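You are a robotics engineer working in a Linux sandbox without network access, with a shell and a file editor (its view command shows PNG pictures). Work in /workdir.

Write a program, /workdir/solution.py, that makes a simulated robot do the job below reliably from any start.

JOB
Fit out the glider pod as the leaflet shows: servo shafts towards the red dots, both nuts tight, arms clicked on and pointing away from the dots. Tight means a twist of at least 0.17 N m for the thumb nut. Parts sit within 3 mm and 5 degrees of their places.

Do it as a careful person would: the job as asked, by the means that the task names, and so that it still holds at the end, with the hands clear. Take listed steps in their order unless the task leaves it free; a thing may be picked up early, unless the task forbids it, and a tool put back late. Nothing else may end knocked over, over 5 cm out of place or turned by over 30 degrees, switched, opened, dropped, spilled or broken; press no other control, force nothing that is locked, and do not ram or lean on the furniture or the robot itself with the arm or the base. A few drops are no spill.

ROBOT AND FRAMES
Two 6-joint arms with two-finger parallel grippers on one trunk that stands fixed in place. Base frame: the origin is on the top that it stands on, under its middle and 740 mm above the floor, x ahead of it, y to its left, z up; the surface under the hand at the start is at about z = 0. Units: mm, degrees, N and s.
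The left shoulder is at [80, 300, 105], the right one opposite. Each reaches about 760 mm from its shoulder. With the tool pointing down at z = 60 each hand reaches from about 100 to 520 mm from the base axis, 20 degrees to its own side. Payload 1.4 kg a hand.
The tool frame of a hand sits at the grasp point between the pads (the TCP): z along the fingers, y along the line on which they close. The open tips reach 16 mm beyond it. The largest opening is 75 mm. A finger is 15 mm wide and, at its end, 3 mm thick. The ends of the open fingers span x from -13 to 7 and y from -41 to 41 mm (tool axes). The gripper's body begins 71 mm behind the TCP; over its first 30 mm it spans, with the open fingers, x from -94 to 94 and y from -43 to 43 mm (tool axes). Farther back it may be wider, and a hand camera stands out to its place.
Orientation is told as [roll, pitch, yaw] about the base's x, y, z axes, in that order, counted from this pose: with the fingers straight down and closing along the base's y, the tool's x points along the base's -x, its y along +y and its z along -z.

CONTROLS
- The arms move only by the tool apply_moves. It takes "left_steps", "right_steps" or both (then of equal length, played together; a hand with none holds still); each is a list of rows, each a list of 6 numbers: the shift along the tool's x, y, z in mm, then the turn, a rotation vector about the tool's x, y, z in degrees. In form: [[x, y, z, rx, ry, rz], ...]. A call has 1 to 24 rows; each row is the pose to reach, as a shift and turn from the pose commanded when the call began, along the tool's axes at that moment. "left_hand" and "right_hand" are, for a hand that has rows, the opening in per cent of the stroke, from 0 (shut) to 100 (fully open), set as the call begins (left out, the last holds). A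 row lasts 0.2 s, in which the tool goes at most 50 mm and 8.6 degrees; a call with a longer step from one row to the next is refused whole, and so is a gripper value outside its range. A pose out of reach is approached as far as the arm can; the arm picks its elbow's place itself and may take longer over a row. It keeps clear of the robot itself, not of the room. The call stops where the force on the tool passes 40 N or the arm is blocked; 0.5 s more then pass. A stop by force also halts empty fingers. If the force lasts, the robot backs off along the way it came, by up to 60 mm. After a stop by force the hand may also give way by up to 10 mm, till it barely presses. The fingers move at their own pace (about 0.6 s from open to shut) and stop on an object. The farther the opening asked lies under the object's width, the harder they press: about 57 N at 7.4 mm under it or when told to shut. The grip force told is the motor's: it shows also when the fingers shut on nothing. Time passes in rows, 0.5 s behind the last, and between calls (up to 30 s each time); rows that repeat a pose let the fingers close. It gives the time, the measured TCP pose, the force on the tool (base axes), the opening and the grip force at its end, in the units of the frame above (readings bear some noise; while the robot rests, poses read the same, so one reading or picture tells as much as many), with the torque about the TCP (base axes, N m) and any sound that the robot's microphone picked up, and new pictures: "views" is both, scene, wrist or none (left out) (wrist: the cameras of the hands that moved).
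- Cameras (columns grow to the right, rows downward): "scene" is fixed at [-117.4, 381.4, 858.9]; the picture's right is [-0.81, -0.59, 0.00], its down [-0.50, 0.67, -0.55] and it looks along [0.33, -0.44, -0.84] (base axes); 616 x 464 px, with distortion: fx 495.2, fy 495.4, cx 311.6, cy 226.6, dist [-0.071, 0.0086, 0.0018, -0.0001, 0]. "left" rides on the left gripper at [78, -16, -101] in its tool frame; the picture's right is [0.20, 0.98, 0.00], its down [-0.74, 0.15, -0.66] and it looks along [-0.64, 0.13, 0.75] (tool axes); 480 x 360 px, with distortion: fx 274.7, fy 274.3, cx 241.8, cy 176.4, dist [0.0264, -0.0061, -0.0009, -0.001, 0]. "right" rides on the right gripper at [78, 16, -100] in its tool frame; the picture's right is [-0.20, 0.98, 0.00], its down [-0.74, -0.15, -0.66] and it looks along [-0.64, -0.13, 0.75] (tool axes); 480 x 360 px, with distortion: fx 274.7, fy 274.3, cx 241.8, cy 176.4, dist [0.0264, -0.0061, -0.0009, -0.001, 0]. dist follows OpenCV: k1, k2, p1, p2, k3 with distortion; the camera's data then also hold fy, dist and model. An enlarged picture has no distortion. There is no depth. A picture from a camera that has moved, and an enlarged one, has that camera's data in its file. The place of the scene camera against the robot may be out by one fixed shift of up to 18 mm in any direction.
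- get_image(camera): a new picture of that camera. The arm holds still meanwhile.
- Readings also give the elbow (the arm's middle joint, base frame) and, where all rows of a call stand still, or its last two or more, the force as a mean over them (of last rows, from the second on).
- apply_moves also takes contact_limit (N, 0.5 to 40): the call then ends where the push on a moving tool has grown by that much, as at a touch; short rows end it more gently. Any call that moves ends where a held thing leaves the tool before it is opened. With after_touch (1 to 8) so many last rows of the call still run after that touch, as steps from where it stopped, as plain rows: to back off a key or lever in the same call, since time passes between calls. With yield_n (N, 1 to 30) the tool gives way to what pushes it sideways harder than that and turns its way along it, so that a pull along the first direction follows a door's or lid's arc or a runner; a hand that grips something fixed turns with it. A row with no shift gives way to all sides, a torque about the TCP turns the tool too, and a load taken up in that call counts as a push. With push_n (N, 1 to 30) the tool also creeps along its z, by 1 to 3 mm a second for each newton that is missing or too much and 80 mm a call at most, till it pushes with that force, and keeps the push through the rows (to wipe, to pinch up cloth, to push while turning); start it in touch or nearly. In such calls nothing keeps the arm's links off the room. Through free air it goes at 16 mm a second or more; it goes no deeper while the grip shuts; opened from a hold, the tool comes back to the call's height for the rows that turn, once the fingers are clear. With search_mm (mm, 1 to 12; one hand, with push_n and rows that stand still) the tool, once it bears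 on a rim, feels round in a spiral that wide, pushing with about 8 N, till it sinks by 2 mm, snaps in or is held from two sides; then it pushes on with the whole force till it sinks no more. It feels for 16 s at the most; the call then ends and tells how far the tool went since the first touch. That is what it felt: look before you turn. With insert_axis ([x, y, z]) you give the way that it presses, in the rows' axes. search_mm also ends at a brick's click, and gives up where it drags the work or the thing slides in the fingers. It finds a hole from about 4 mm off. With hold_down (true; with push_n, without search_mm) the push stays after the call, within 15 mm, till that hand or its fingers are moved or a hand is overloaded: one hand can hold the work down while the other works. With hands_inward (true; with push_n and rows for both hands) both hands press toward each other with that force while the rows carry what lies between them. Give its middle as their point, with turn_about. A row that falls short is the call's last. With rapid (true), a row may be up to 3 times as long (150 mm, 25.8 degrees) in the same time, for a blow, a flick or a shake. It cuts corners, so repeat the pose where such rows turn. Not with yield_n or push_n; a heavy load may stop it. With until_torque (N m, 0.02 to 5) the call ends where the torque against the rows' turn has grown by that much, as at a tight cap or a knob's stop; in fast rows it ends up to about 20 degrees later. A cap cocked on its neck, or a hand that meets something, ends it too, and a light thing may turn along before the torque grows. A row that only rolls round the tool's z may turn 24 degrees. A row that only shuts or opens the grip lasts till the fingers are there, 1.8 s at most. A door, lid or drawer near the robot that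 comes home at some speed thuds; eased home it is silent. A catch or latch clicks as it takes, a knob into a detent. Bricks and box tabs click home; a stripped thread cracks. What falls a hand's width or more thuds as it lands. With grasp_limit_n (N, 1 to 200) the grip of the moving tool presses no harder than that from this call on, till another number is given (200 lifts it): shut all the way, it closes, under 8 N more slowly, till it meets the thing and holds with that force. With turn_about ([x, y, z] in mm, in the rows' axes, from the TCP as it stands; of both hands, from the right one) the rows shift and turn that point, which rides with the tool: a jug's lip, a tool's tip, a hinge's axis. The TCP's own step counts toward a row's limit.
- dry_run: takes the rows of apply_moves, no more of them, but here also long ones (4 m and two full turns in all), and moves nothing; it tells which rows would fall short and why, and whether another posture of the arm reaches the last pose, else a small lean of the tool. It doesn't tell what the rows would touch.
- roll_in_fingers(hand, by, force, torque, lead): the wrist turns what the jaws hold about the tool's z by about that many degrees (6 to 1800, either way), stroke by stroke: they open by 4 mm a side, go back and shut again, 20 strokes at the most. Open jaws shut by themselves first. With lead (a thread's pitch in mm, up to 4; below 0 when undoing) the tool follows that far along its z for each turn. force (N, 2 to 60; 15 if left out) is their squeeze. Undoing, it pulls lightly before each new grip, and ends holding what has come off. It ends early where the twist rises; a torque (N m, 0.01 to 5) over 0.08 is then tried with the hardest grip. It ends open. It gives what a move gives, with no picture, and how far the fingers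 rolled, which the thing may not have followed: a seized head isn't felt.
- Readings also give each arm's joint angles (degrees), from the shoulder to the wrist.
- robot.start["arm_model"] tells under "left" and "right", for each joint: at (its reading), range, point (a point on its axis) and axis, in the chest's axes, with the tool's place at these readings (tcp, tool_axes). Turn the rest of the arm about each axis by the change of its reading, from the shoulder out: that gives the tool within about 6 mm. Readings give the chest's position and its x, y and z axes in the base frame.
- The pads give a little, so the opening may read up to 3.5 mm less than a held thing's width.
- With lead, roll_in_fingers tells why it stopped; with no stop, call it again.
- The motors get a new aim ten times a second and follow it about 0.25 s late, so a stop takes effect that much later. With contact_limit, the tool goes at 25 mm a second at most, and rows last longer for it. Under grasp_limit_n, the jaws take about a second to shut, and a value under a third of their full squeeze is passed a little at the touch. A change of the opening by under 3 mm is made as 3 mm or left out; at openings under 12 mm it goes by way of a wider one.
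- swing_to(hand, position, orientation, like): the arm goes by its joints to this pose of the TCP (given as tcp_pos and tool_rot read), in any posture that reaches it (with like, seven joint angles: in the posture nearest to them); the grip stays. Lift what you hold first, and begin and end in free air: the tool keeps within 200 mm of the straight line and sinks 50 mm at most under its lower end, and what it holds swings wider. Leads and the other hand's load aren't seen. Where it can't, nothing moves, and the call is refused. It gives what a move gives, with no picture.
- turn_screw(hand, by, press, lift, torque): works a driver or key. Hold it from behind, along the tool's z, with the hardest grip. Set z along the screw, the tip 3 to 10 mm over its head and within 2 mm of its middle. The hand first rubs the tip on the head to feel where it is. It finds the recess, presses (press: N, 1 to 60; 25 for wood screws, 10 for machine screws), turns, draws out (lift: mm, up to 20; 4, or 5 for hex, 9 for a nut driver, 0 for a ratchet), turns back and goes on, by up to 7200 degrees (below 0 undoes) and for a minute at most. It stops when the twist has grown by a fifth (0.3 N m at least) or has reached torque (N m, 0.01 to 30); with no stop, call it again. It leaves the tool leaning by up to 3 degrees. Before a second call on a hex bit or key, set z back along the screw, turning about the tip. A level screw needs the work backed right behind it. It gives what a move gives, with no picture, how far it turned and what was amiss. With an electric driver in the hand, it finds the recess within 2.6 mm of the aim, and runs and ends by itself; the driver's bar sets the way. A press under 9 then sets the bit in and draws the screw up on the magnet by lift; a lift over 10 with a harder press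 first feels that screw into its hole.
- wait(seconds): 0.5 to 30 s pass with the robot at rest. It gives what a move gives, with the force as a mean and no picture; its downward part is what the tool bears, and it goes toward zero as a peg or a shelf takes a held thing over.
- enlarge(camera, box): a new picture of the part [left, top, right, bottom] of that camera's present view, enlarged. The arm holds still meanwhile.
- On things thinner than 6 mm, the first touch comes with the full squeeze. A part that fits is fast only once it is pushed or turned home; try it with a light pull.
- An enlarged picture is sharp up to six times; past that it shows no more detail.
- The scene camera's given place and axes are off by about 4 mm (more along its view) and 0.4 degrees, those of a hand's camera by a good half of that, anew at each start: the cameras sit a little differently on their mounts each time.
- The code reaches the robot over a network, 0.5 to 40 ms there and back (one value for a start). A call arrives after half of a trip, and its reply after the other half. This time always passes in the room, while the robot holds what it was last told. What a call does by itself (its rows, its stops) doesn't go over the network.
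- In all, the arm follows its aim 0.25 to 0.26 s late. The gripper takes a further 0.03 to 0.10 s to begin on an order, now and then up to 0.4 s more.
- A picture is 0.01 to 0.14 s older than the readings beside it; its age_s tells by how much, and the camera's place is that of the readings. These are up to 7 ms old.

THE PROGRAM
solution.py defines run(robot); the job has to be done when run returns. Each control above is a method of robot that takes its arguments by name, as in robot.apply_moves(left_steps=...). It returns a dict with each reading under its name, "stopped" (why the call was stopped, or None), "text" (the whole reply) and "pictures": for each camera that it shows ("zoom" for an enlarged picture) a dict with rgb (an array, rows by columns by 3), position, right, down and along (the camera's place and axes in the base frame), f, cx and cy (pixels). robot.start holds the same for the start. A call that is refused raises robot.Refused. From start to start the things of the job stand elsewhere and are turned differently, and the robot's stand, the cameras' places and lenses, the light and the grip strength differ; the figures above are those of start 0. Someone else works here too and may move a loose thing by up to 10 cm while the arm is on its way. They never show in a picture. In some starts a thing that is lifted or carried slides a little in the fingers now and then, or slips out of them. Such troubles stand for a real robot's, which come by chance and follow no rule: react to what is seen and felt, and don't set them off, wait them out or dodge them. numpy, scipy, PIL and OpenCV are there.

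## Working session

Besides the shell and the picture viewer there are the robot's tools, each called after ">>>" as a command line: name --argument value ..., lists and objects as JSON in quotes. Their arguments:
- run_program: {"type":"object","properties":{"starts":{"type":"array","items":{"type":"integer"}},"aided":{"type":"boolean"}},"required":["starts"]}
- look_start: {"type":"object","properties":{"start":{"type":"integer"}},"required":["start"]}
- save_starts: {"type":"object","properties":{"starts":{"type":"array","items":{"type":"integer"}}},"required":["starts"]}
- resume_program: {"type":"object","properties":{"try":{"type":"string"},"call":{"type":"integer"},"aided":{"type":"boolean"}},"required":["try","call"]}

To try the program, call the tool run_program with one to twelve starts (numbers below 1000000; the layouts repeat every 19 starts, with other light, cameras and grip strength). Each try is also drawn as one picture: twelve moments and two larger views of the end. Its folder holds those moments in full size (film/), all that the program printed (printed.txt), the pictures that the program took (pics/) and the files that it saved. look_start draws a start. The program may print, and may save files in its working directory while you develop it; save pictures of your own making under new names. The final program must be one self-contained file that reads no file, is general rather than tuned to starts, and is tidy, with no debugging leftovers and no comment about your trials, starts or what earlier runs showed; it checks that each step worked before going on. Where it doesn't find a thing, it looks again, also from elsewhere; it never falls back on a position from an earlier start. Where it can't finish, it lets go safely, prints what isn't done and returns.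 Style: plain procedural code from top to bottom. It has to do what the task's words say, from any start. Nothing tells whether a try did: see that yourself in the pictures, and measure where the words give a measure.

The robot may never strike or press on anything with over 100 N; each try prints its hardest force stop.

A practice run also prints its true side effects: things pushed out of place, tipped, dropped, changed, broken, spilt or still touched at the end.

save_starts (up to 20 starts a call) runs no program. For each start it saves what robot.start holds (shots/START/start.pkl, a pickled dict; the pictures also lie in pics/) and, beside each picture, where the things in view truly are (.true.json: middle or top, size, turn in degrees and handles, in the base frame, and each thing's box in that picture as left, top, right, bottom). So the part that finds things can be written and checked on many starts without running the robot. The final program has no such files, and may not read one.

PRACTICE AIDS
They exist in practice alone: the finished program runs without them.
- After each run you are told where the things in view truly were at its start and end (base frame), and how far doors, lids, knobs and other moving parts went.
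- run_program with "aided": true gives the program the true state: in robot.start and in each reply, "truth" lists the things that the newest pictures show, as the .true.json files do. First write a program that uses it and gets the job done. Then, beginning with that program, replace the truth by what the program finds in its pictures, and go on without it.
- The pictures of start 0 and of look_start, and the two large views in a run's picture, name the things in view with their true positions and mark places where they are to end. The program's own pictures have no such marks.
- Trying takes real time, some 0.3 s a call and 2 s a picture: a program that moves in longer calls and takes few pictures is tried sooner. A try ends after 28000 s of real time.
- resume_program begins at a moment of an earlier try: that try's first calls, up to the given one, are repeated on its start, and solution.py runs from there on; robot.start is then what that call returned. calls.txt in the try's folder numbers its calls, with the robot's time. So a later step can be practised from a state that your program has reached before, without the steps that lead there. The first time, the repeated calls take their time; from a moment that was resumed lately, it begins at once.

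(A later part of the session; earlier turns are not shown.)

```bash
cd /workdir && cat build.sh && wc -l src/* && cat src/a_base.py
```

```text
#!/bin/bash
# build.sh [extra dev files]: concatenates the sources into solution.py
cd /workdir
cat src/[a-h]_*.py "$@" > solution.py && python -m py_compile solution.py && wc -l solution.py
  173 src/a_base.py
  124 src/b_edges.py
  198 src/c_vision.py
  135 src/d_motion.py
  205 src/e_find.py
  162 src/f_handle.py
   35 src/x_dev.py
   24 src/x_exp.py
 1056 total
"""Fits out the glider pod: servos, clamp frame, thumb nuts, servo arms and battery.

Poses are 4 x 4 matrices in the base frame (mm). A hand has a read pose, which the motors report,
and a true pose, which is worked out from what its camera sees of the pod.
"""
from types import SimpleNamespace

import cv2
import numpy as np
from scipy.optimize import least_squares
from scipy.spatial.transform import Rotation

inv, norm = np.linalg.inv, np.linalg.norm


# ---------------------------------------------------------------- poses

def shifted(x=0.0, y=0.0, z=0.0, rx=0.0, ry=0.0, rz=0.0):
    """The pose of a shift and a rotation vector in degrees."""
    pose = np.eye(4)
    pose[:3, :3] = cv2.Rodrigues(np.radians([rx, ry, rz]))[0]
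    pose[:3, 3] = x, y, z
    return pose


def as_step(pose):
    """The six numbers that shifted() turns into this pose."""
    return np.r_[pose[:3, 3], Rotation.from_matrix(pose[:3, :3]).as_rotvec(degrees=True)]


def turned_about(point, turn):
    pose = shifted(0, 0, 0, *turn)
    pose[:3, 3] = point - pose[:3, :3] @ point
    return pose


def carried(pose, points):
    return np.asarray(points, float) @ pose[:3, :3].T + pose[:3, 3]


def yaw_of(pose):
    return np.degrees(np.arctan2(pose[1, 0], pose[0, 0]))


def tilt_of(pose):
    return np.degrees(np.arccos(min(1.0, abs(pose[2, 2]))))


def levelled(pose):
    return shifted(*pose[:3, 3], rz=yaw_of(pose))


def raised(pose, height):
    return shifted(z=height) @ pose


def apart(one, other):
    """The level distance between two poses."""
    return norm(one[:2, 3] - other[:2, 3])


def wrapped(angle):
    return (angle + 180) % 360 - 180


DOWN = shifted(ry=180)   # the tool with its fingers down and its camera looking along +x


# ---------------------------------------------------------------- the arms' kinematics

CAMERA_PLACE = {"left": (78.3, -15.8, -100.7), "right": (78.3, 15.8, -100.7)}
# Spread of the errors: six joint offsets, four joints' sag, the base's shift and tilt, the camera's seat.
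ERROR_SPREAD = np.r_[[1.5] * 6, 0.2, 0.3, 1.0, 1.0, 8, 8, 4, 0.8, 0.8, 1.5, 0.7, 1.0, [0.3] * 3]


def new_hand(start, name):
    model = start["arm_model"][name]
    real = [i for i, axis in enumerate(model["axis"]) if any(axis)]
    chest = np.array(start["chest position"])
    axes = np.array(model["axis"])[real]
    tool = np.eye(4)
    tool[:3, :3] = Rotation.from_matrix(np.array(model["tool_axes"]).T).as_matrix()
    tool[:3, 3] = chest + model["tcp"]
    hand = SimpleNamespace(
        name=name, side=1 if name == "left" else -1, real=real, tool_at=tool,
        at=np.array(model["at"])[real], limits=np.array(model["range"])[real],
        points=np.array(model["point"])[real] + chest, axes=axes / norm(axes, axis=1)[:, None],
        errors=np.zeros(len(ERROR_SPREAD)), sightings=[], patch=np.eye(4), held=None)
    take_readings(hand, start)
    hand.mount = inv(hand.read) @ stated_camera(start["pictures"][name])
    hand.mount[:3, 3] = CAMERA_PLACE[name]
    return hand


def take_readings(hand, reply):
    hand.read = shifted(*reply[hand.name + "_tcp_pos"])
    hand.read[:3, :3] = Rotation.from_euler("xyz", reply[hand.name + "_tool_rot"], degrees=True).as_matrix()
    hand.read = hand.read @ DOWN
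    hand.joints = np.array(reply[hand.name + "_joint angles"])[hand.real]
    hand.width = reply[hand.name + "_gripper_width"]


def stated_camera(picture):
    pose = shifted(*picture["position"])
    pose[:3, :3] = Rotation.from_matrix(np.c_[picture["right"], picture["down"], picture["along"]]).as_matrix()
    return pose


def chain(hand, joints):
    """The tool's pose at these joint angles, and a point on each joint's axis and its direction."""
    pose, points, axes = np.eye(4), [], []
    for point, axis, angle in zip(hand.points, hand.axes, joints - hand.at):
        points.append(pose[:3, :3] @ point + pose[:3, 3])
        axes.append(pose[:3, :3] @ axis)
        pose = pose @ turned_about(point, axis * angle)
    return pose @ hand.tool_at, np.array(points), np.array(axes)


def arm_error(posture, errors):
    """What takes a read pose to the true one in this posture, as chain() gives it."""
    tool, points, axes = posture
    weight_at = carried(tool, (-35, 0, -120))
    loads = np.cross(weight_at - points, (0, 0, -0.012))
    angles = errors[:6] + np.r_[0, errors[6:10], 0] * (loads * axes).sum(1)
    pose = shifted(*errors[10:13]) @ turned_about(points[0], (*errors[13:15], 0))
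    for point, axis, angle in zip(points, axes, angles):
        pose = pose @ turned_about(point, axis * angle)
    return pose


def true_pose(hand, posture, read):
    return hand.patch @ arm_error(posture, hand.errors) @ read @ shifted(*hand.errors[15:])


def true_tool(hand):
    return true_pose(hand, chain(hand, hand.joints), hand.read)


def bearing(hand, point):
    """The direction from the arm's base to a point, in degrees."""
    return np.degrees(np.arctan2(*(point - hand.points[0])[1::-1]))


def solve(hand, pose, margin=3.0):
    """The joint angles that bring the true tool to this pose, or None where they come within the margin of a limit."""
    azimuth = bearing(hand, carried(pose, (-44, 0, 0)))
    roll = wrapped(yaw_of(pose @ DOWN) - azimuth)
    if abs(roll) > 150:
        return None
    joints = np.array([azimuth * hand.axes[0, 2], 25, 85, 60, 90, roll * hand.axes[5, 2]])
    for _ in range(10):
        tool, points, axes = posture = chain(hand, joints)
        now = true_pose(hand, posture, tool)
        miss = np.r_[pose[:3, 3] - now[:3, 3], np.degrees(cv2.Rodrigues(pose[:3, :3] @ now[:3, :3].T)[0][:, 0])]
        if abs(miss).max() < 0.1:
            inside = (joints > hand.limits[:, 0] + margin) & (joints < hand.limits[:, 1] - margin)
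            return joints if inside.all() and 30 < joints[2] < 150 and 25 < joints[4] < 155 else None
        slopes = np.r_[np.radians(np.cross(axes, now[:3, 3] - points)).T, axes.T]
        step = np.linalg.lstsq(slopes, miss, rcond=None)[0]
        joints = joints + step * min(1, 30 / abs(step).max())
    return None


def calibrate(hand):
    """Fits the arm's errors to all places where its camera was found to be."""
    def misses(errors):
        rows = [errors / ERROR_SPREAD]
        for posture, read, seen in hand.sightings:
            miss = as_step(inv(seen) @ arm_error(posture, errors) @ read @ shifted(*errors[15:]))
            rows.append(miss / (0.5, 0.5, 0.5, 0.2, 0.2, 0.15))
        return np.concatenate(rows)
    hand.errors = least_squares(misses, hand.errors, loss="soft_l1", f_scale=2.0, max_nfev=8).x
    hand.patch = np.eye(4)
```

```bash
cd /workdir && cat src/b_edges.py src/c_vision.py
```

```text
# ---------------------------------------------------------------- the things' outlines
# An outline is a list of edge points: place, direction along and inward, the height of the edge where its
# wall faces the camera, and the mix of red, green and blue that rises from the outside to the inside.
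# A solid is a box: its pose and its half sizes.

BRIGHT, DARK, ANY = np.ones(3) / 3, -np.ones(3) / 3, np.zeros(3)
RED, BLUE, BRASS = np.array([0.8, -0.8, 0.0]), np.array([-0.25, -0.25, 0.8]), np.array([0.7, 0.0, -0.7])
DECK = 56.2
POCKETS = (-45, 0, 45)
STUDS = (-90, 90)
BAY = 152


def edge(start, end, height, colour, foot=None, gap=3.0):
    """Points along a level edge that has the inside on its left."""
    start, end = np.array(start, float), np.array(end, float)
    length = norm(end - start)
    count = max(2, round(length / gap))
    dx, dy = (end - start) / length
    return np.array([[*(start + (end - start) * (k + 0.5) / count), height, dx, dy, 0, -dy, dx, 0,
                      height if foot is None else foot, *colour] for k in range(count)])


def polygon(corners, height, colour, foot=None, gap=3.0):
    return np.vstack([edge(a, b, height, colour, foot, gap) for a, b in zip(corners, corners[1:] + corners[:1])])


def box_corners(x, y, half_x, half_y):
    return [(x - half_x, y - half_y), (x + half_x, y - half_y), (x + half_x, y + half_y), (x - half_x, y + half_y)]


def circle(x, y, radius, height, colour, foot=None, count=12, arc=(0, 360)):
    angles = np.radians(arc[0] + (arc[1] - arc[0]) * (np.arange(count) + 0.5) / count)
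    return np.array([[x + radius * c, y + radius * s, height, -s, c, 0, -c, -s, 0,
                      height if foot is None else foot, *colour] for c, s in zip(np.cos(angles), np.sin(angles))])


def ridge(corners, inward, colour, gap=2.0):
    """Points along a line through corners in space."""
    rows = []
    for start, end in zip(np.array(corners[:-1], float), np.array(corners[1:], float)):
        count = max(2, round(norm(end - start) / gap))
        for k in range(count):
            point = start + (end - start) * (k + 0.5) / count
            rows.append([*point, *(end - start) / norm(end - start), *inward, point[2], *colour])
    return np.array(rows)


def solid(xs, ys, zs):
    limits = np.array([xs, ys, zs], float)
    return shifted(*limits.mean(1)), (limits[:, 1] - limits[:, 0]) / 2


def finger_outline(width):
    rows = []
    for side in (-1, 1):
        back = [(6.5, side * (width / 2 + y), z) for y, z in ((3.25, 12.4), (5.65, -0.7), (7.9, -12.1), (13.2, -24.6))]
        pad = [(x, side * width / 2, z) for x, z in ((4.5, 15), (-4.3, 14.9), (-6.1, 13), (-16.5, 1.4), (-23.5, -8.4))]
        rows += [ridge(back, (0, -side, 0), DARK), ridge(pad, (0, side, 0), DARK)]
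    return np.vstack(rows)


def finger_sections(width, side):
    """The corners of a finger's cross-sections from its tip up, in the tool frame."""
    return np.array([[(x, side * (width / 2 + y), z) for x in (6.5, rear) for y in (0, thick)]
                     for z, rear, thick in ((15, -5.5, 3), (2, -17, 5.5), (-12, -27, 8), (-25, -34, 13), (-52, -52, 30),
                                            (-72, -60, 30))])


def pod_outline():
    rows = [polygon(box_corners(0, BAY, 18.4, 30), DECK, DARK, gap=5),
            polygon(box_corners(0, 2.5, 35, 112.5), DECK, BLUE, gap=8)]
    for y in POCKETS:
        rows += [polygon(box_corners(0, y, 20.3, 10.3), DECK, DARK), circle(31, y, 2.6, DECK, RED, count=8)]
    return np.vstack(rows + [circle(0, y, 7, DECK + 1.5, BLUE, DECK) for y in STUDS])


def servo_outline():
    rows = [polygon(box_corners(-7.95, 0, 9.55, 8.05), 39.1, BRIGHT, gap=2), circle(10.1, 0, 2.45, 45.3, BRASS, 41.7, count=10)]
    for end in (-1, 1):
        rows += [circle(end * 24, y, 1.85, 29.4, BRASS, count=8) for y in (-4.8, 4.8)]
        for height, up in ((10.7, 1), (20.6, -1)):
            rows += [ridge([(-17, end * 10.1, height), (17, end * 10.1, height)], (0, 0, up), BLUE, 5),
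                     ridge([(end * 20.1, -7, height), (end * 20.1, 7, height)], (0, 0, up), BLUE, 5)]
    return np.vstack(rows)


def frame_outline():
    corners = [(64, -28), (101, -11), (101, 11), (64, 28)]
    rows = [polygon(corners + [(-x, -y) for x, y in corners], 4, RED, 0, gap=6)]
    rows += [polygon(box_corners(x, 0, 10.65, 20.65), 0, -RED, 4, gap=4) for x in POCKETS]
    return np.vstack(rows + [circle(x, 0, 3, 4, DARK, count=8) for x in STUDS])


def nut_outline():
    return np.vstack([circle(0, 0, 12, 13, BRASS, 5.4, count=32), circle(0, 0, 2.85, 13, DARK)])


def arm_outline():
    rows = [circle(0, 0, 5.8, 9.7, BRIGHT, 0, count=14, arc=(-120, 120)), edge((-27, 1), (-27, -1), 9.5, BRIGHT, 6.5),
            edge((-6, 4.55), (-23, 2.9), 9.5, BRIGHT, 6.5, gap=2), edge((-23, -2.9), (-6, -4.55), 9.5, BRIGHT, 6.5, gap=2)]
    return np.vstack(rows + [circle(x, 0, 0.8, 9.5, DARK, count=4) for x in (-12, -16, -20, -24)])


def battery_outline():
    rows = []
    for end in (-1, 1):
        rows += [edge((end * 21, -end * 6), (end * 21, end * 6), 29, BRIGHT, gap=2),
                 edge((end * 18, end * 9), (-end * 18, end * 9), 29, BRIGHT, gap=2)]
    return np.vstack(rows)


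OUTLINES = {"pod": pod_outline(), "servo": servo_outline(), "frame": frame_outline(), "nut": nut_outline(),
            "arm": arm_outline(), "battery": battery_outline()}
SOLIDS = {
    "pod": [solid((-38, 38), (-135, 185), (0, DECK)), solid((-24, 24), (-175, 215), (0, 50))],
    "servo": [solid((-20, 20), (-10, 10), (0, 39)), solid((-27, 27), (-8.8, 8.8), (26.8, 29.4))],
    "frame": [solid((-101, 101), (-11, 11), (0, 4)), solid((-70, 70), (-28, 28), (0, 4))],
    "nut": [solid((-9, 9), (-9, 9), (0, 13))],
    "arm": [solid((-4.5, 4.5), (-4.5, 4.5), (0, 9.5)), solid((-26, 0), (-3, 3), (6.5, 9.5))],
    "battery": [solid((-26, 26), (-14.5, 14.5), (0, 29))],
}


# ---------------------------------------------------------------- fitting outlines to pictures

def pixels(view, points):
    """Where points, given in the camera's frame, lie in its picture."""
    depth = np.maximum(points[..., 2], 1.0)
    x, y = points[..., 0] / depth, points[..., 1] / depth
    k1, k2, p1, p2, _ = view.dist
    r2 = np.minimum(x * x + y * y, 2.0)
    grow = 1 + k1 * r2 + k2 * r2 * r2
    u = x * grow + 2 * p1 * x * y + p2 * (r2 + 2 * x * x)
    v = y * grow + 2 * p2 * x * y + p1 * (r2 + 2 * y * y)
    return np.stack([view.fx * u + view.cx, view.fy * v + view.cy], -1)


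def new_view(picture, camera):
    return SimpleNamespace(
        rgb=picture["rgb"].astype(np.float32), camera=camera, fx=picture["f"], fy=picture.get("fy", picture["f"]),
        cx=picture["cx"], cy=picture["cy"], dist=np.asarray(picture.get("dist", np.zeros(5)), float), hidden=None)


def in_sight(view, uv, border=3):
    """Which of these pixels lie in the picture and are not covered by the hand."""
    rows, columns = view.rgb.shape[:2]
    u, v = uv[..., 0], uv[..., 1]
    inside = (u > border) & (u < columns - 1 - border) & (v > border) & (v < rows - 1 - border)
    if view.hidden is not None:
        inside &= ~view.hidden[np.clip(v, 0, rows - 1).astype(int), np.clip(u, 0, columns - 1).astype(int)]
    return inside


def covered_by_hand(view, tool, width):
    """The part of the picture that the fingers and the gripper's body cover."""
    hulls = [[(x, y, z) for x in (-62, 4) for y in (-70, 70) for z in (-58, -100)]]
    for side in (-1, 1):
        sections = finger_sections(width, side)
        hulls += [np.vstack(pair) for pair in zip(sections, sections[1:])]
    mask = np.zeros(view.rgb.shape[:2], np.uint8)
    for hull in hulls:
        corners = cv2.convexHull(pixels(view, carried(inv(view.camera) @ tool, hull)).astype(np.int32))
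        cv2.fillConvexPoly(mask, corners, 1)
    return cv2.dilate(mask, np.ones((round(view.fx / 110) * 2 + 1,) * 2, np.uint8)) > 0


def behind(points, eye, solids):
    """Which points are hidden from the eye by one of the solids."""
    hidden = np.zeros(len(points), bool)
    for pose, half in solids:
        start, end = carried(inv(pose), points), carried(inv(pose), eye)
        way = np.where(abs(end - start) < 1e-6, 1e-6, end - start)
        one, other = (0.7 - half - start) / way, (half - 0.7 - start) / way
        enter, leave = np.minimum(one, other).max(1), np.maximum(one, other).min(1)
        hidden |= (enter < leave) & (leave > 0) & (enter < 1)
    return hidden


def edge_places(view, outline, pose):
    """The outline's points as the view sees them: in the thing's frame, in pixels, the way inward and pixels per mm."""
    to_camera = inv(view.camera) @ pose
    eye = inv(to_camera)[:3, 3]
    points, along, inward = outline[:, 0:3].copy(), outline[:, 3:6], outline[:, 6:9]
    facing = ((eye - points) * inward).sum(1) < 0
    points[:, 2] = np.where(facing, outline[:, 9], points[:, 2])
    seen = carried(to_camera, points)
    uv = pixels(view, seen)
    tangent = pixels(view, carried(to_camera, points + 0.1 * along)) - uv
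    across = tangent[:, ::-1] * (1, -1) / np.maximum(norm(tangent, axis=1), 1e-9)[:, None]
    zoom = ((pixels(view, carried(to_camera, points + 0.1 * inward)) - uv) * across).sum(1) / 0.1
    return points, uv, across * np.sign(zoom)[:, None], abs(zoom)


def visible_part(view, outline, pose, solids):
    points, uv, _, zoom = edge_places(view, outline, pose)
    depth = carried(inv(view.camera) @ pose, points)[:, 2]
    clear = ~behind(carried(pose, points), view.camera[:3, 3], solids)
    return outline[clear & in_sight(view, uv) & (depth > 20) & (zoom * depth > 0.25 * view.fx)]


def find_edges(view, uv, across, colours, reach):
    """How far inward from each pixel, within its reach, the colour changes most as expected; and by how much."""
    steps = np.linspace(-1, 1, 25)[None] * reach[:, None]
    half = np.maximum(0.9, reach / 10)[:, None]
    sideways = across[:, ::-1] * (1, -1)
    change = 0
    for sign in (1, -1):
        for lane in (-1, 0, 1):
            at = (uv + lane * sideways)[:, None] + across[:, None] * (steps + sign * half)[..., None]
            samples = cv2.remap(view.rgb, at.astype(np.float32), None, cv2.INTER_LINEAR, borderMode=cv2.BORDER_REPLICATE)
            change = change + sign * samples / 3
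    rise = np.where(colours.any(1)[:, None], np.einsum("nsc,nc->ns", change, colours), norm(change, axis=2) / 2)
    favoured = rise * (1 - 0.4 * np.linspace(-1, 1, 25) ** 2)
    peak = np.zeros(rise.shape, bool)
    peak[:, 1:-1] = (rise[:, 1:-1] >= rise[:, :-2]) & (rise[:, 1:-1] >= rise[:, 2:])
    best = np.clip(np.argmax(np.where(peak, favoured, -1e9), 1), 1, 23)
    row = np.arange(len(uv))
    before, top, after = rise[row, best - 1], rise[row, best], rise[row, best + 1]
    fine = np.clip(0.5 * (before - after) / np.minimum(before - 2 * top + after, -1e-6), -1, 1)
    return steps[row, best] + fine * reach / 12, np.where(peak[row, best], top, 0)


def fit(views, outline, guess, spread, reach, solids=(), pivot=np.eye(4)):
    """Moves a thing from its guessed pose till its outline lies on the edges in the views.

    spread tells how far it may be off along and about the axes of the pivot (a pose in its own frame), and
    reach (mm) how far edges are looked for at first. Points behind the solids are left out.
    Gives the pose, the share of the points in sight that found their edge, and their number.
    """
    pose, stiffness = guess, 1 / np.asarray(spread, float) ** 2
    reaches = [reach * 0.6 ** k for k in range(9) if reach * 0.6 ** k > 0.9] + [0.8, 0.8]
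    nudges = [pivot @ shifted(*step) @ inv(pivot) for step in np.eye(6) * 0.01]
    parts = [visible_part(view, outline, guess, solids) for view in views]
    for reach in reaches:
        slopes, misses, scales = [], [], []
        for view, part in zip(views, parts):
            if not len(part):
                continue
            points, uv, across, zoom = edge_places(view, part, pose)
            span = np.maximum(reach * zoom, 2.0)
            offset, rise = find_edges(view, uv, across, part[:, 10:13], span)
            good = (rise > 9) & in_sight(view, uv)
            to_camera = inv(view.camera) @ pose
            moved = [((pixels(view, carried(to_camera @ nudge, points)) - uv) * across).sum(1) / 0.01 for nudge in nudges]
            slopes.append(np.array(moved).T[good])
            misses.append(offset[good])
            scales.append(span[good] / 4)
        if sum(map(len, misses)) < 6:
            return SimpleNamespace(pose=guess, share=0.0, hits=0)
        slopes, misses, scales = np.vstack(slopes), np.concatenate(misses), np.concatenate(scales)
        strayed, step = as_step(inv(guess @ pivot) @ pose @ pivot), np.zeros(6)
        for soften in (3, 2, 1.3, 1, 1):
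            weights = 1 / (1 + ((misses - slopes @ step) / (scales * soften)) ** 2) ** 2 / scales ** 2
            step = np.linalg.solve(slopes.T @ (slopes * weights[:, None]) + np.diag(stiffness),
                                   slopes.T @ (weights * misses) - stiffness * strayed)
        pose = pose @ pivot @ shifted(*step) @ inv(pivot)
    hits = int((abs(misses - slopes @ step) < 1.5 * scales).sum())
    return SimpleNamespace(pose=pose, share=hits / sum(map(len, parts)), hits=hits)


# ---------------------------------------------------------------- spotting things in a picture

def on_plane(view, uv, height):
    """Where the lines of sight through these pixels meet a level plane."""
    matrix = np.array([[view.fx, 0, view.cx], [0, view.fy, view.cy], [0, 0, 1]])
    flat = cv2.undistortPoints(np.asarray(uv, float).reshape(-1, 1, 2), matrix, view.dist)[:, 0]
    rays = np.c_[flat, np.ones(len(flat))] @ view.camera[:3, :3].T
    return view.camera[:3, 3] + rays * ((height - view.camera[2, 3]) / np.minimum(rays[:, 2], -0.05))[:, None]


def whiteness(rgb):
    return rgb.min(2)


def redness(rgb):
    return (rgb[..., 0] - rgb[..., 1]) / (rgb[..., 0] + rgb[..., 1] + 20)


def brassiness(rgb):
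    return (rgb[..., 0] - rgb[..., 2]) / (rgb[..., 0] + rgb[..., 2] + 20)


def patches(view, measure, levels, height, size):
    """The poses on the table under level patches or holes of this length and width."""
    values, found = measure(cv2.GaussianBlur(view.rgb, (0, 0), 0.7)), []
    for level in levels:
        for contour in cv2.findContours((values > level).astype(np.uint8), cv2.RETR_LIST, cv2.CHAIN_APPROX_SIMPLE)[0]:
            if cv2.contourArea(contour) < 25 or not in_sight(view, contour[:, 0], 0).all():
                continue
            (x, y), sides, angle = cv2.minAreaRect(on_plane(view, contour, height)[:, :2].astype(np.float32))
            pose = shifted(x, y, rz=angle if sides[0] > sides[1] else angle + 90)
            fitting = (abs(np.sort(sides)[::-1] - size) < 2 + 0.25 * np.array(size)).all()
            if fitting and norm(view.camera[:2, 3] - (x, y)) < 450 and all(apart(pose, other) > 2 for other in found):
                found.append(pose)
    return found


# How each kind shows: a measure of colour, its levels, the patch's height and size, and the thing's poses from there.
WHITE_LEVELS = (190, 160, 130, 100, 220)
MARKS = {
    "pod": (whiteness, (100, 70, 130), DECK, (40.6, 20.6),
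            [shifted(rz=turn) @ shifted(y=y) for turn in (0, 180) for y in POCKETS]),
    "servo": (whiteness, WHITE_LEVELS, 39, (19, 16), [shifted(rz=turn) @ shifted(8) for turn in (0, 90, 180, 270)]),
    "frame": (redness, (0.3,), 18, (41, 20), [shifted(0, y, 16, rz=90) for y in POCKETS]),
    "nut": (brassiness, (0.3, 0.12, 0.5), 11, (26, 23), [shifted()]),
    "arm": (whiteness, WHITE_LEVELS, 24, (34, 14), [shifted(z=16, rz=turn) @ shifted(10.5) for turn in (0, 180)]),
    "battery": (whiteness, WHITE_LEVELS, 29, (42, 18), [shifted()]),
}


def spot(view, kind, spread=(4, 4, 3, 0.7, 0.7, 8)):
    """The fits of this kind's outline at all patches that could belong to it."""
    measure, levels, height, size, offsets = MARKS[kind]
    found = []
    for patch in patches(view, measure, levels, height, size):
        fits = [fit([view], OUTLINES[kind], patch @ offset, spread, 4,
                    [(patch @ offset @ pose, half) for pose, half in SOLIDS[kind]]) for offset in offsets]
        found.append(max(fits, key=lambda one: one.hits * one.share))
    return found
```

```bash
cd /workdir && cat src/d_motion.py src/e_find.py
```

```text
# ---------------------------------------------------------------- moving

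CLEAR_HEIGHT = 98   # what the fingers and their load stay above on the way
FIXTURES = [solid((-50, 50), (-50, 50), (0, 100)), solid((-25, 25), (-25, 25), (0, 900)),
            solid((0, 110), (250, 350), (0, 110)), solid((0, 110), (-350, -250), (0, 110))]
BODY = np.array([(x, y, z) for x in np.linspace(-94, 94, 9) for y in (-43, 0, 43) for z in (-71, -101)])
CELL, MAP_CORNER, MAP_SHAPE = 4.0, np.array([-40.0, -640.0]), (200, 320)


class Unfinished(Exception):
    """The job can't be carried on."""


def on_map(grid, points):
    cells = np.round((np.asarray(points)[..., :2] - MAP_CORNER) / CELL).astype(int)
    return grid[np.clip(cells[..., 0], 0, MAP_SHAPE[0] - 1), np.clip(cells[..., 1], 0, MAP_SHAPE[1] - 1)]


def solids_of(things):
    return [(thing.pose @ pose, half) for thing in things for pose, half in SOLIDS[thing.kind]]


def hand_points(width, held=None):
    """Points all over the gripper and what it holds, in the tool frame."""
    points = [BODY] + [finger_sections(width, side)[:5].reshape(-1, 3) for side in (-1, 1)]
    if held:
        corners = np.array([(x, y, z) for x in (-1, 0, 1) for y in (-1, 1) for z in (-1, 1)])
        points += [carried(held.in_hand @ pose, corners * half) for pose, half in SOLIDS[held.kind]]
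    return np.vstack(points)


def clearance(job, points, apart_from=None):
    """How far the nearest of these points is from the things, the robot's fixed parts and the leaning leaflet."""
    least = on_map(job.leaflet_distance, points - 0.45 * points[:, 2:] * (1, 0, 0)).min()
    for pose, half in FIXTURES + solids_of(t for t in job.things if t is not apart_from and t.state != "held"):
        beyond = abs(carried(inv(pose), points)) - half
        least = min(least, (norm(np.maximum(beyond, 0), axis=1) + np.minimum(beyond.max(1), 0)).min())
    return least


def act(job, hand, rows, opening=None, **options):
    """One call of apply_moves; the opening is in mm."""
    if opening is not None:
        options[hand.name + "_hand"] = float(np.clip(opening / 0.75, 0, 100))
    options[hand.name + "_steps"] = [[float(value) for value in row] for row in rows]
    reply = job.robot.apply_moves(**options)
    take_readings(hand, reply)
    return reply


def stand(job, hand, rows, opening=None, **options):
    return act(job, hand, np.zeros((rows, 6)), opening, **options)


def glide(job, hand, target, pace=12, **options):
    """Takes the true tool straight to a near pose, at so many mm a row."""
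    step = as_step(inv(true_tool(hand)) @ target)
    count = int(min(24, max(norm(step[:3]) / pace, norm(step[3:]) / 5) + 1))
    return act(job, hand, [step * (k + 1) / count for k in range(count)], **options)


def lifted(hand, pose, height=CLEAR_HEIGHT):
    """The joint angles over a pose with hand and load above a height; the tool leans out where the wrist needs it."""
    azimuth = np.radians(bearing(hand, pose[:3, 3]))
    points = hand_points(hand.width, hand.held)
    for lean in range(0, 50, 5):
        leaned = turned_about(carried(pose, (0, 0, 35)), (lean * np.sin(azimuth), -lean * np.cos(azimuth), 0)) @ pose
        joints = solve(hand, raised(leaned, max(0, height - carried(leaned, points)[:, 2].min())), 1.5)
        if joints is not None:
            return joints
    return None


def posed(hand, joints):
    posture = chain(hand, joints)
    return true_pose(hand, posture, posture[0])


def between(hand, start, end):
    """Joint angles row by row from one posture to another, with a soft start and end."""
    poses = [chain(hand, start + (end - start) * share)[0] for share in np.linspace(0, 1, 7)]
    steps = np.array([as_step(inv(a) @ b) for a, b in zip(poses, poses[1:])])
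    count = int(6 * max(norm(steps[:, :3], axis=1).max() / 34, norm(steps[:, 3:], axis=1).max() / 6.2)) + 1
    shares = np.linspace(0, 1, count + 1)[1:]
    return [start + (end - start) * (share - 0.04 * np.sin(2 * np.pi * share)) for share in shares]


def route(job, hand, end):
    """Joint angles row by row: up, across by the freest way, and down to the end."""
    points, best = hand_points(75, hand.held), None
    for height, drawn_in in ((0, False), (0, True), (25, False), (25, True)):
        ends = [lifted(hand, posed(hand, joints), CLEAR_HEIGHT + height) for joints in (hand.joints, end)]
        if ends[0] is None or ends[1] is None:
            continue
        if drawn_in:
            ends[1:1] = [np.r_[joints[0], 0, 100, 70, 90, joints[5]] for joints in ends]
        across = [joints for a, b in zip(ends, ends[1:]) for joints in between(hand, a, b)]
        room = min(clearance(job, carried(posed(hand, joints), points)) for joints in across)
        if best is None or room > best[0] + 3:
            best = room, between(hand, hand.joints, ends[0]) + across + between(hand, ends[-1], end)
        if room > 12:
            break
    if best is None:
        raise Unfinished("the %s arm finds no way" % hand.name)
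    return best[1]


def follow(job, hand, path, opening=None):
    """Goes through joint angles row by row. Tells whether it got to their end."""
    origin = chain(hand, hand.joints)[0]
    for first in range(0, len(path), 20):
        poses = [chain(hand, joints)[0] for joints in path[first:first + 20]]
        if act(job, hand, [as_step(inv(origin) @ pose) for pose in poses], opening)["stopped"]:
            return False
        origin = poses[-1]
    return True


def travel(job, hand, end, opening=None):
    """Takes the arm over everything to these joint angles. Tells whether it got there."""
    return end is not None and follow(job, hand, route(job, hand, end), opening)


def station(hand, inward, radius, height, roll):
    """A pose with the fingers down, by its bearing from the arm's base and its roll, both counted inward."""
    return (shifted(*hand.points[0][:2], height, rz=-hand.side * inward) @ shifted(radius + 44, rz=-hand.side * roll)
            @ shifted(-44) @ DOWN)


def park(job, hand):
    end = solve(hand, station(hand, -25, 190, 145, 0))
    if abs(hand.joints - end).max() > 8:
        travel(job, hand, end)


# ---------------------------------------------------------------- looking

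STATIONS = [(0, 270, 150, 0), (-20, 170, 150, -50), (20, 170, 150, -50), (40, 270, 150, -50), (60, 270, 150, 0),
            (70, 170, 150, 100), (20, 170, 150, 50), (-20, 170, 150, 100)]


def look(job, hand, point=None, half=40):
    """The view of the hand's camera and, with a point, the part within half mm of it enlarged."""
    take_readings(hand, job.robot.wait(seconds=0.5))
    tool = true_tool(hand)
    views = [new_view(job.robot.get_image(camera=hand.name)["pictures"][hand.name], tool @ hand.mount)]
    if point is not None:
        seen = carried(inv(views[0].camera), point)
        size = np.clip(half * views[0].fx / max(seen[2], 50), 30, 150) * np.array([4 / 3, 1])
        middle = np.clip(pixels(views[0], seen), size, np.array(views[0].rgb.shape[1::-1]) - 1 - size)
        box = [int(value) for value in (*(middle - size), *(middle + size))]
        views.append(new_view(job.robot.enlarge(camera=hand.name, box=box)["pictures"]["zoom"], views[0].camera))
    for view in views:
        view.hidden = covered_by_hand(view, tool, hand.width)
        view.hand, view.posture, view.read = hand, chain(hand, hand.joints), hand.read
    if hand.held:
        hand.held.pose = tool @ hand.held.in_hand
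    return views


def find_mount(job, hand):
    """Finds where the camera sits on the gripper from the open fingers in its pictures."""
    views = []
    for inward, radius, height, roll in STATIONS[:3]:
        travel(job, hand, solve(hand, station(hand, inward, radius, height, roll)), opening=75)
        views += look(job, hand, carried(true_tool(hand), (0, 0, 0)), 45)
    for view in views:
        view.camera, view.hidden = hand.mount, None
    fingers = fit(views, finger_outline(hand.width), np.eye(4), (4, 4, 5, 0.3, 0.3, 0.3), 7)
    if fingers.share < 0.4:
        raise Unfinished("the %s camera doesn't show the fingers" % hand.name)
    hand.mount = inv(fingers.pose) @ hand.mount


def survey(job, hand, turned=0):
    """Views of the table from all stations."""
    views = []
    for inward, radius, height, roll in STATIONS:
        if travel(job, hand, solve(hand, station(hand, inward + turned, radius, height, roll)), opening=4):
            views += look(job, hand)
    park(job, hand)
    return views


# ---------------------------------------------------------------- the pod as the arms' common measure

def new_thing(kind, pose, state="loose", score=0):
    return SimpleNamespace(kind=kind, pose=pose, state=state, score=score, in_hand=None)


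def landmarks(job):
    """The outline of the pod with all that is fitted to it."""
    rows = []
    for thing in job.things:
        if thing.state == "fitted":
            part, place = OUTLINES[thing.kind].copy(), inv(job.pod.pose) @ thing.pose
            part[:, 9] += place[2, 3]
            part[:, 0:3] = carried(place, part[:, 0:3])
            part[:, 3:9] = (part[:, 3:9].reshape(-1, 3) @ place[:3, :3].T).reshape(-1, 6)
            rows.append(part)
    return np.vstack(rows)


def note_sighting(job, view, pod_seen):
    """Keeps where the hand was for a view that showed the pod at this pose."""
    tool = job.pod.pose @ inv(pod_seen) @ view.camera @ inv(view.hand.mount)
    view.hand.sightings = view.hand.sightings[-24:] + [(view.posture, view.read, tool)]


def refresh(views):
    """Gives the views the camera poses that the arms' errors, as now known, lead to."""
    for view in views:
        view.camera = true_pose(view.hand, view.posture, view.read) @ view.hand.mount


def relocate(job, views, reach=3.0):
    """Corrects the hand's true pose by where its views show the pod. Tells whether they do."""
    hand = views[0].hand
    pod = fit(views, landmarks(job), job.pod.pose, (2, 2, 2, 0.5, 0.5, 0.5), reach, solids_of(job.things),
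              inv(job.pod.pose) @ true_tool(hand))
    if pod.share < 0.55 or pod.hits < 60:
        return False
    note_sighting(job, views[0], pod.pose)
    hand.patch = job.pod.pose @ inv(pod.pose) @ hand.patch
    refresh(views)
    if hand.held:
        hand.held.pose = true_tool(hand) @ hand.held.in_hand
    return True


def pods_in(views):
    """For each view that shows the pod, the view and the pod's pose in it."""
    found = []
    for view in views:
        fits = [one for one in spot(view, "pod", (10, 10, 15, 4, 4, 8)) if one.share > 0.7 and one.hits > 100]
        if fits:
            found.append((view, max(fits, key=lambda one: one.hits).pose))
    return found


def find_pod(job, views):
    found = pods_in(views)
    if not found:
        return False
    first = found[0][1]
    x, y, _, _, _, turn = np.median([as_step(inv(levelled(first)) @ levelled(pose)) for _, pose in found], 0)
    job.pod = new_thing("pod", shifted(*first[:2, 3], rz=yaw_of(first)) @ shifted(x, y, rz=turn), "fitted")
    job.things.append(job.pod)
    for view, pose in found:
        note_sighting(job, view, pose)
    return True


def measure_arm(job, hand):
    """Shows the pod to the hand's camera in several postures and works out the arm's errors from that."""
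    views = []
    calibrate(hand)
    for along, roll, lean in ((60, -55, 0), (-40, -90, 0), (0, -20, 20), (-60, 15, 0), (40, 55, 0), (80, 90, 15), (0, 30, 0)):
        point = carried(job.pod.pose, (0, along * hand.side, 128))
        azimuth = bearing(hand, point)
        pose = shifted(*point, rz=azimuth) @ shifted(ry=-lean) @ shifted(rz=-hand.side * roll) @ DOWN
        if travel(job, hand, lifted(hand, pose, 110), opening=75):
            views += look(job, hand)
            for view, seen in pods_in(views[-1:]):
                if apart(seen, job.pod.pose) < 40:
                    note_sighting(job, view, seen)
                    calibrate(hand)
    if len(hand.sightings) < 3:
        raise Unfinished("the %s camera doesn't find the pod" % hand.name)
    park(job, hand)
    return views


# ---------------------------------------------------------------- the loose things and the room between them

SURE = {"servo": 0.62, "frame": 0.75, "battery": 0.88, "nut": 0.65, "arm": 0.72}   # share of the outline that must show


def table_colour(rgb):
    red, green, blue = rgb.transpose(2, 0, 1)
    return (green > 1.07 * red + 2) & (green > 1.05 * blue) & (red > 0.45 * green)


def map_table(job, views):
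    """Maps how far each place on the table is from anything that stands there, and from the leaflet."""
    cells = np.indices(MAP_SHAPE).transpose(1, 2, 0) * CELL + MAP_CORNER
    cells = np.dstack([cells, np.zeros(MAP_SHAPE)])
    for view in views:
        seen = carried(inv(view.camera), cells)
        uv = pixels(view, seen).astype(np.float32)
        shown = (seen[..., 2] > 50) & (norm(seen, axis=2) < 600) & in_sight(view, uv)
        rgb = cv2.remap(cv2.GaussianBlur(view.rgb, (0, 0), 1.0), uv, None, cv2.INTER_LINEAR)
        job.free |= shown & table_colour(rgb)
        job.bright |= shown & (rgb[..., 0] > 135)
    job.free_distance = CELL * cv2.distanceTransform(job.free.astype(np.uint8), cv2.DIST_L2, 3)
    pod_x, pod_y = job.pod.pose[:2, 3]
    sheet = job.bright & ~job.free & (cells[..., 0] > pod_x + 170) & (abs(cells[..., 1] - pod_y) < 300)
    sheet = cv2.morphologyEx(sheet.astype(np.uint8), cv2.MORPH_CLOSE, np.ones((3, 3), np.uint8))
    sheet = cv2.morphologyEx(sheet, cv2.MORPH_OPEN, np.ones((7, 13), np.uint8))
    if sheet.any():
        cv2.fillConvexPoly(sheet, cv2.convexHull(cv2.findNonZero(sheet)), 1)
        job.leaflet_distance = CELL * cv2.distanceTransform(1 - np.maximum.accumulate(sheet), cv2.DIST_L2, 3)


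def notice(job, views, kinds=tuple(SURE)):
    """Adds the loose things that the views show to those known, and gives them."""
    seen = []
    for view in views:
        for kind in kinds:
            for one in spot(view, kind):
                if one.share < SURE[kind] or one.hits < 0.5 * len(OUTLINES[kind]):
                    continue
                same = [t for t in job.things if t.kind == kind and apart(t.pose, one.pose) < 16]
                if not same:
                    same = [new_thing(kind, one.pose)]
                    job.things += same
                score = one.hits * one.share / norm(view.camera[:3, 3] - one.pose[:3, 3])
                if same[0].state == "loose" and score > same[0].score:
                    same[0].pose, same[0].score = levelled(one.pose), score
                seen += same[:1]
    return seen


def take_stock(job):
    """Finds the pod, measures both arms against it, and finds the parts."""
    views = []
    for hand in job.hands:
        find_mount(job, hand)
        views += survey(job, hand)
    if not find_pod(job, views):
        views += [view for hand in job.hands for view in survey(job, hand, 12)]
        if not find_pod(job, views):
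            raise Unfinished("the pod is not to be seen")
    for hand in job.hands:
        views += measure_arm(job, hand)
    refresh(views)
    map_table(job, views)
    notice(job, views)
```

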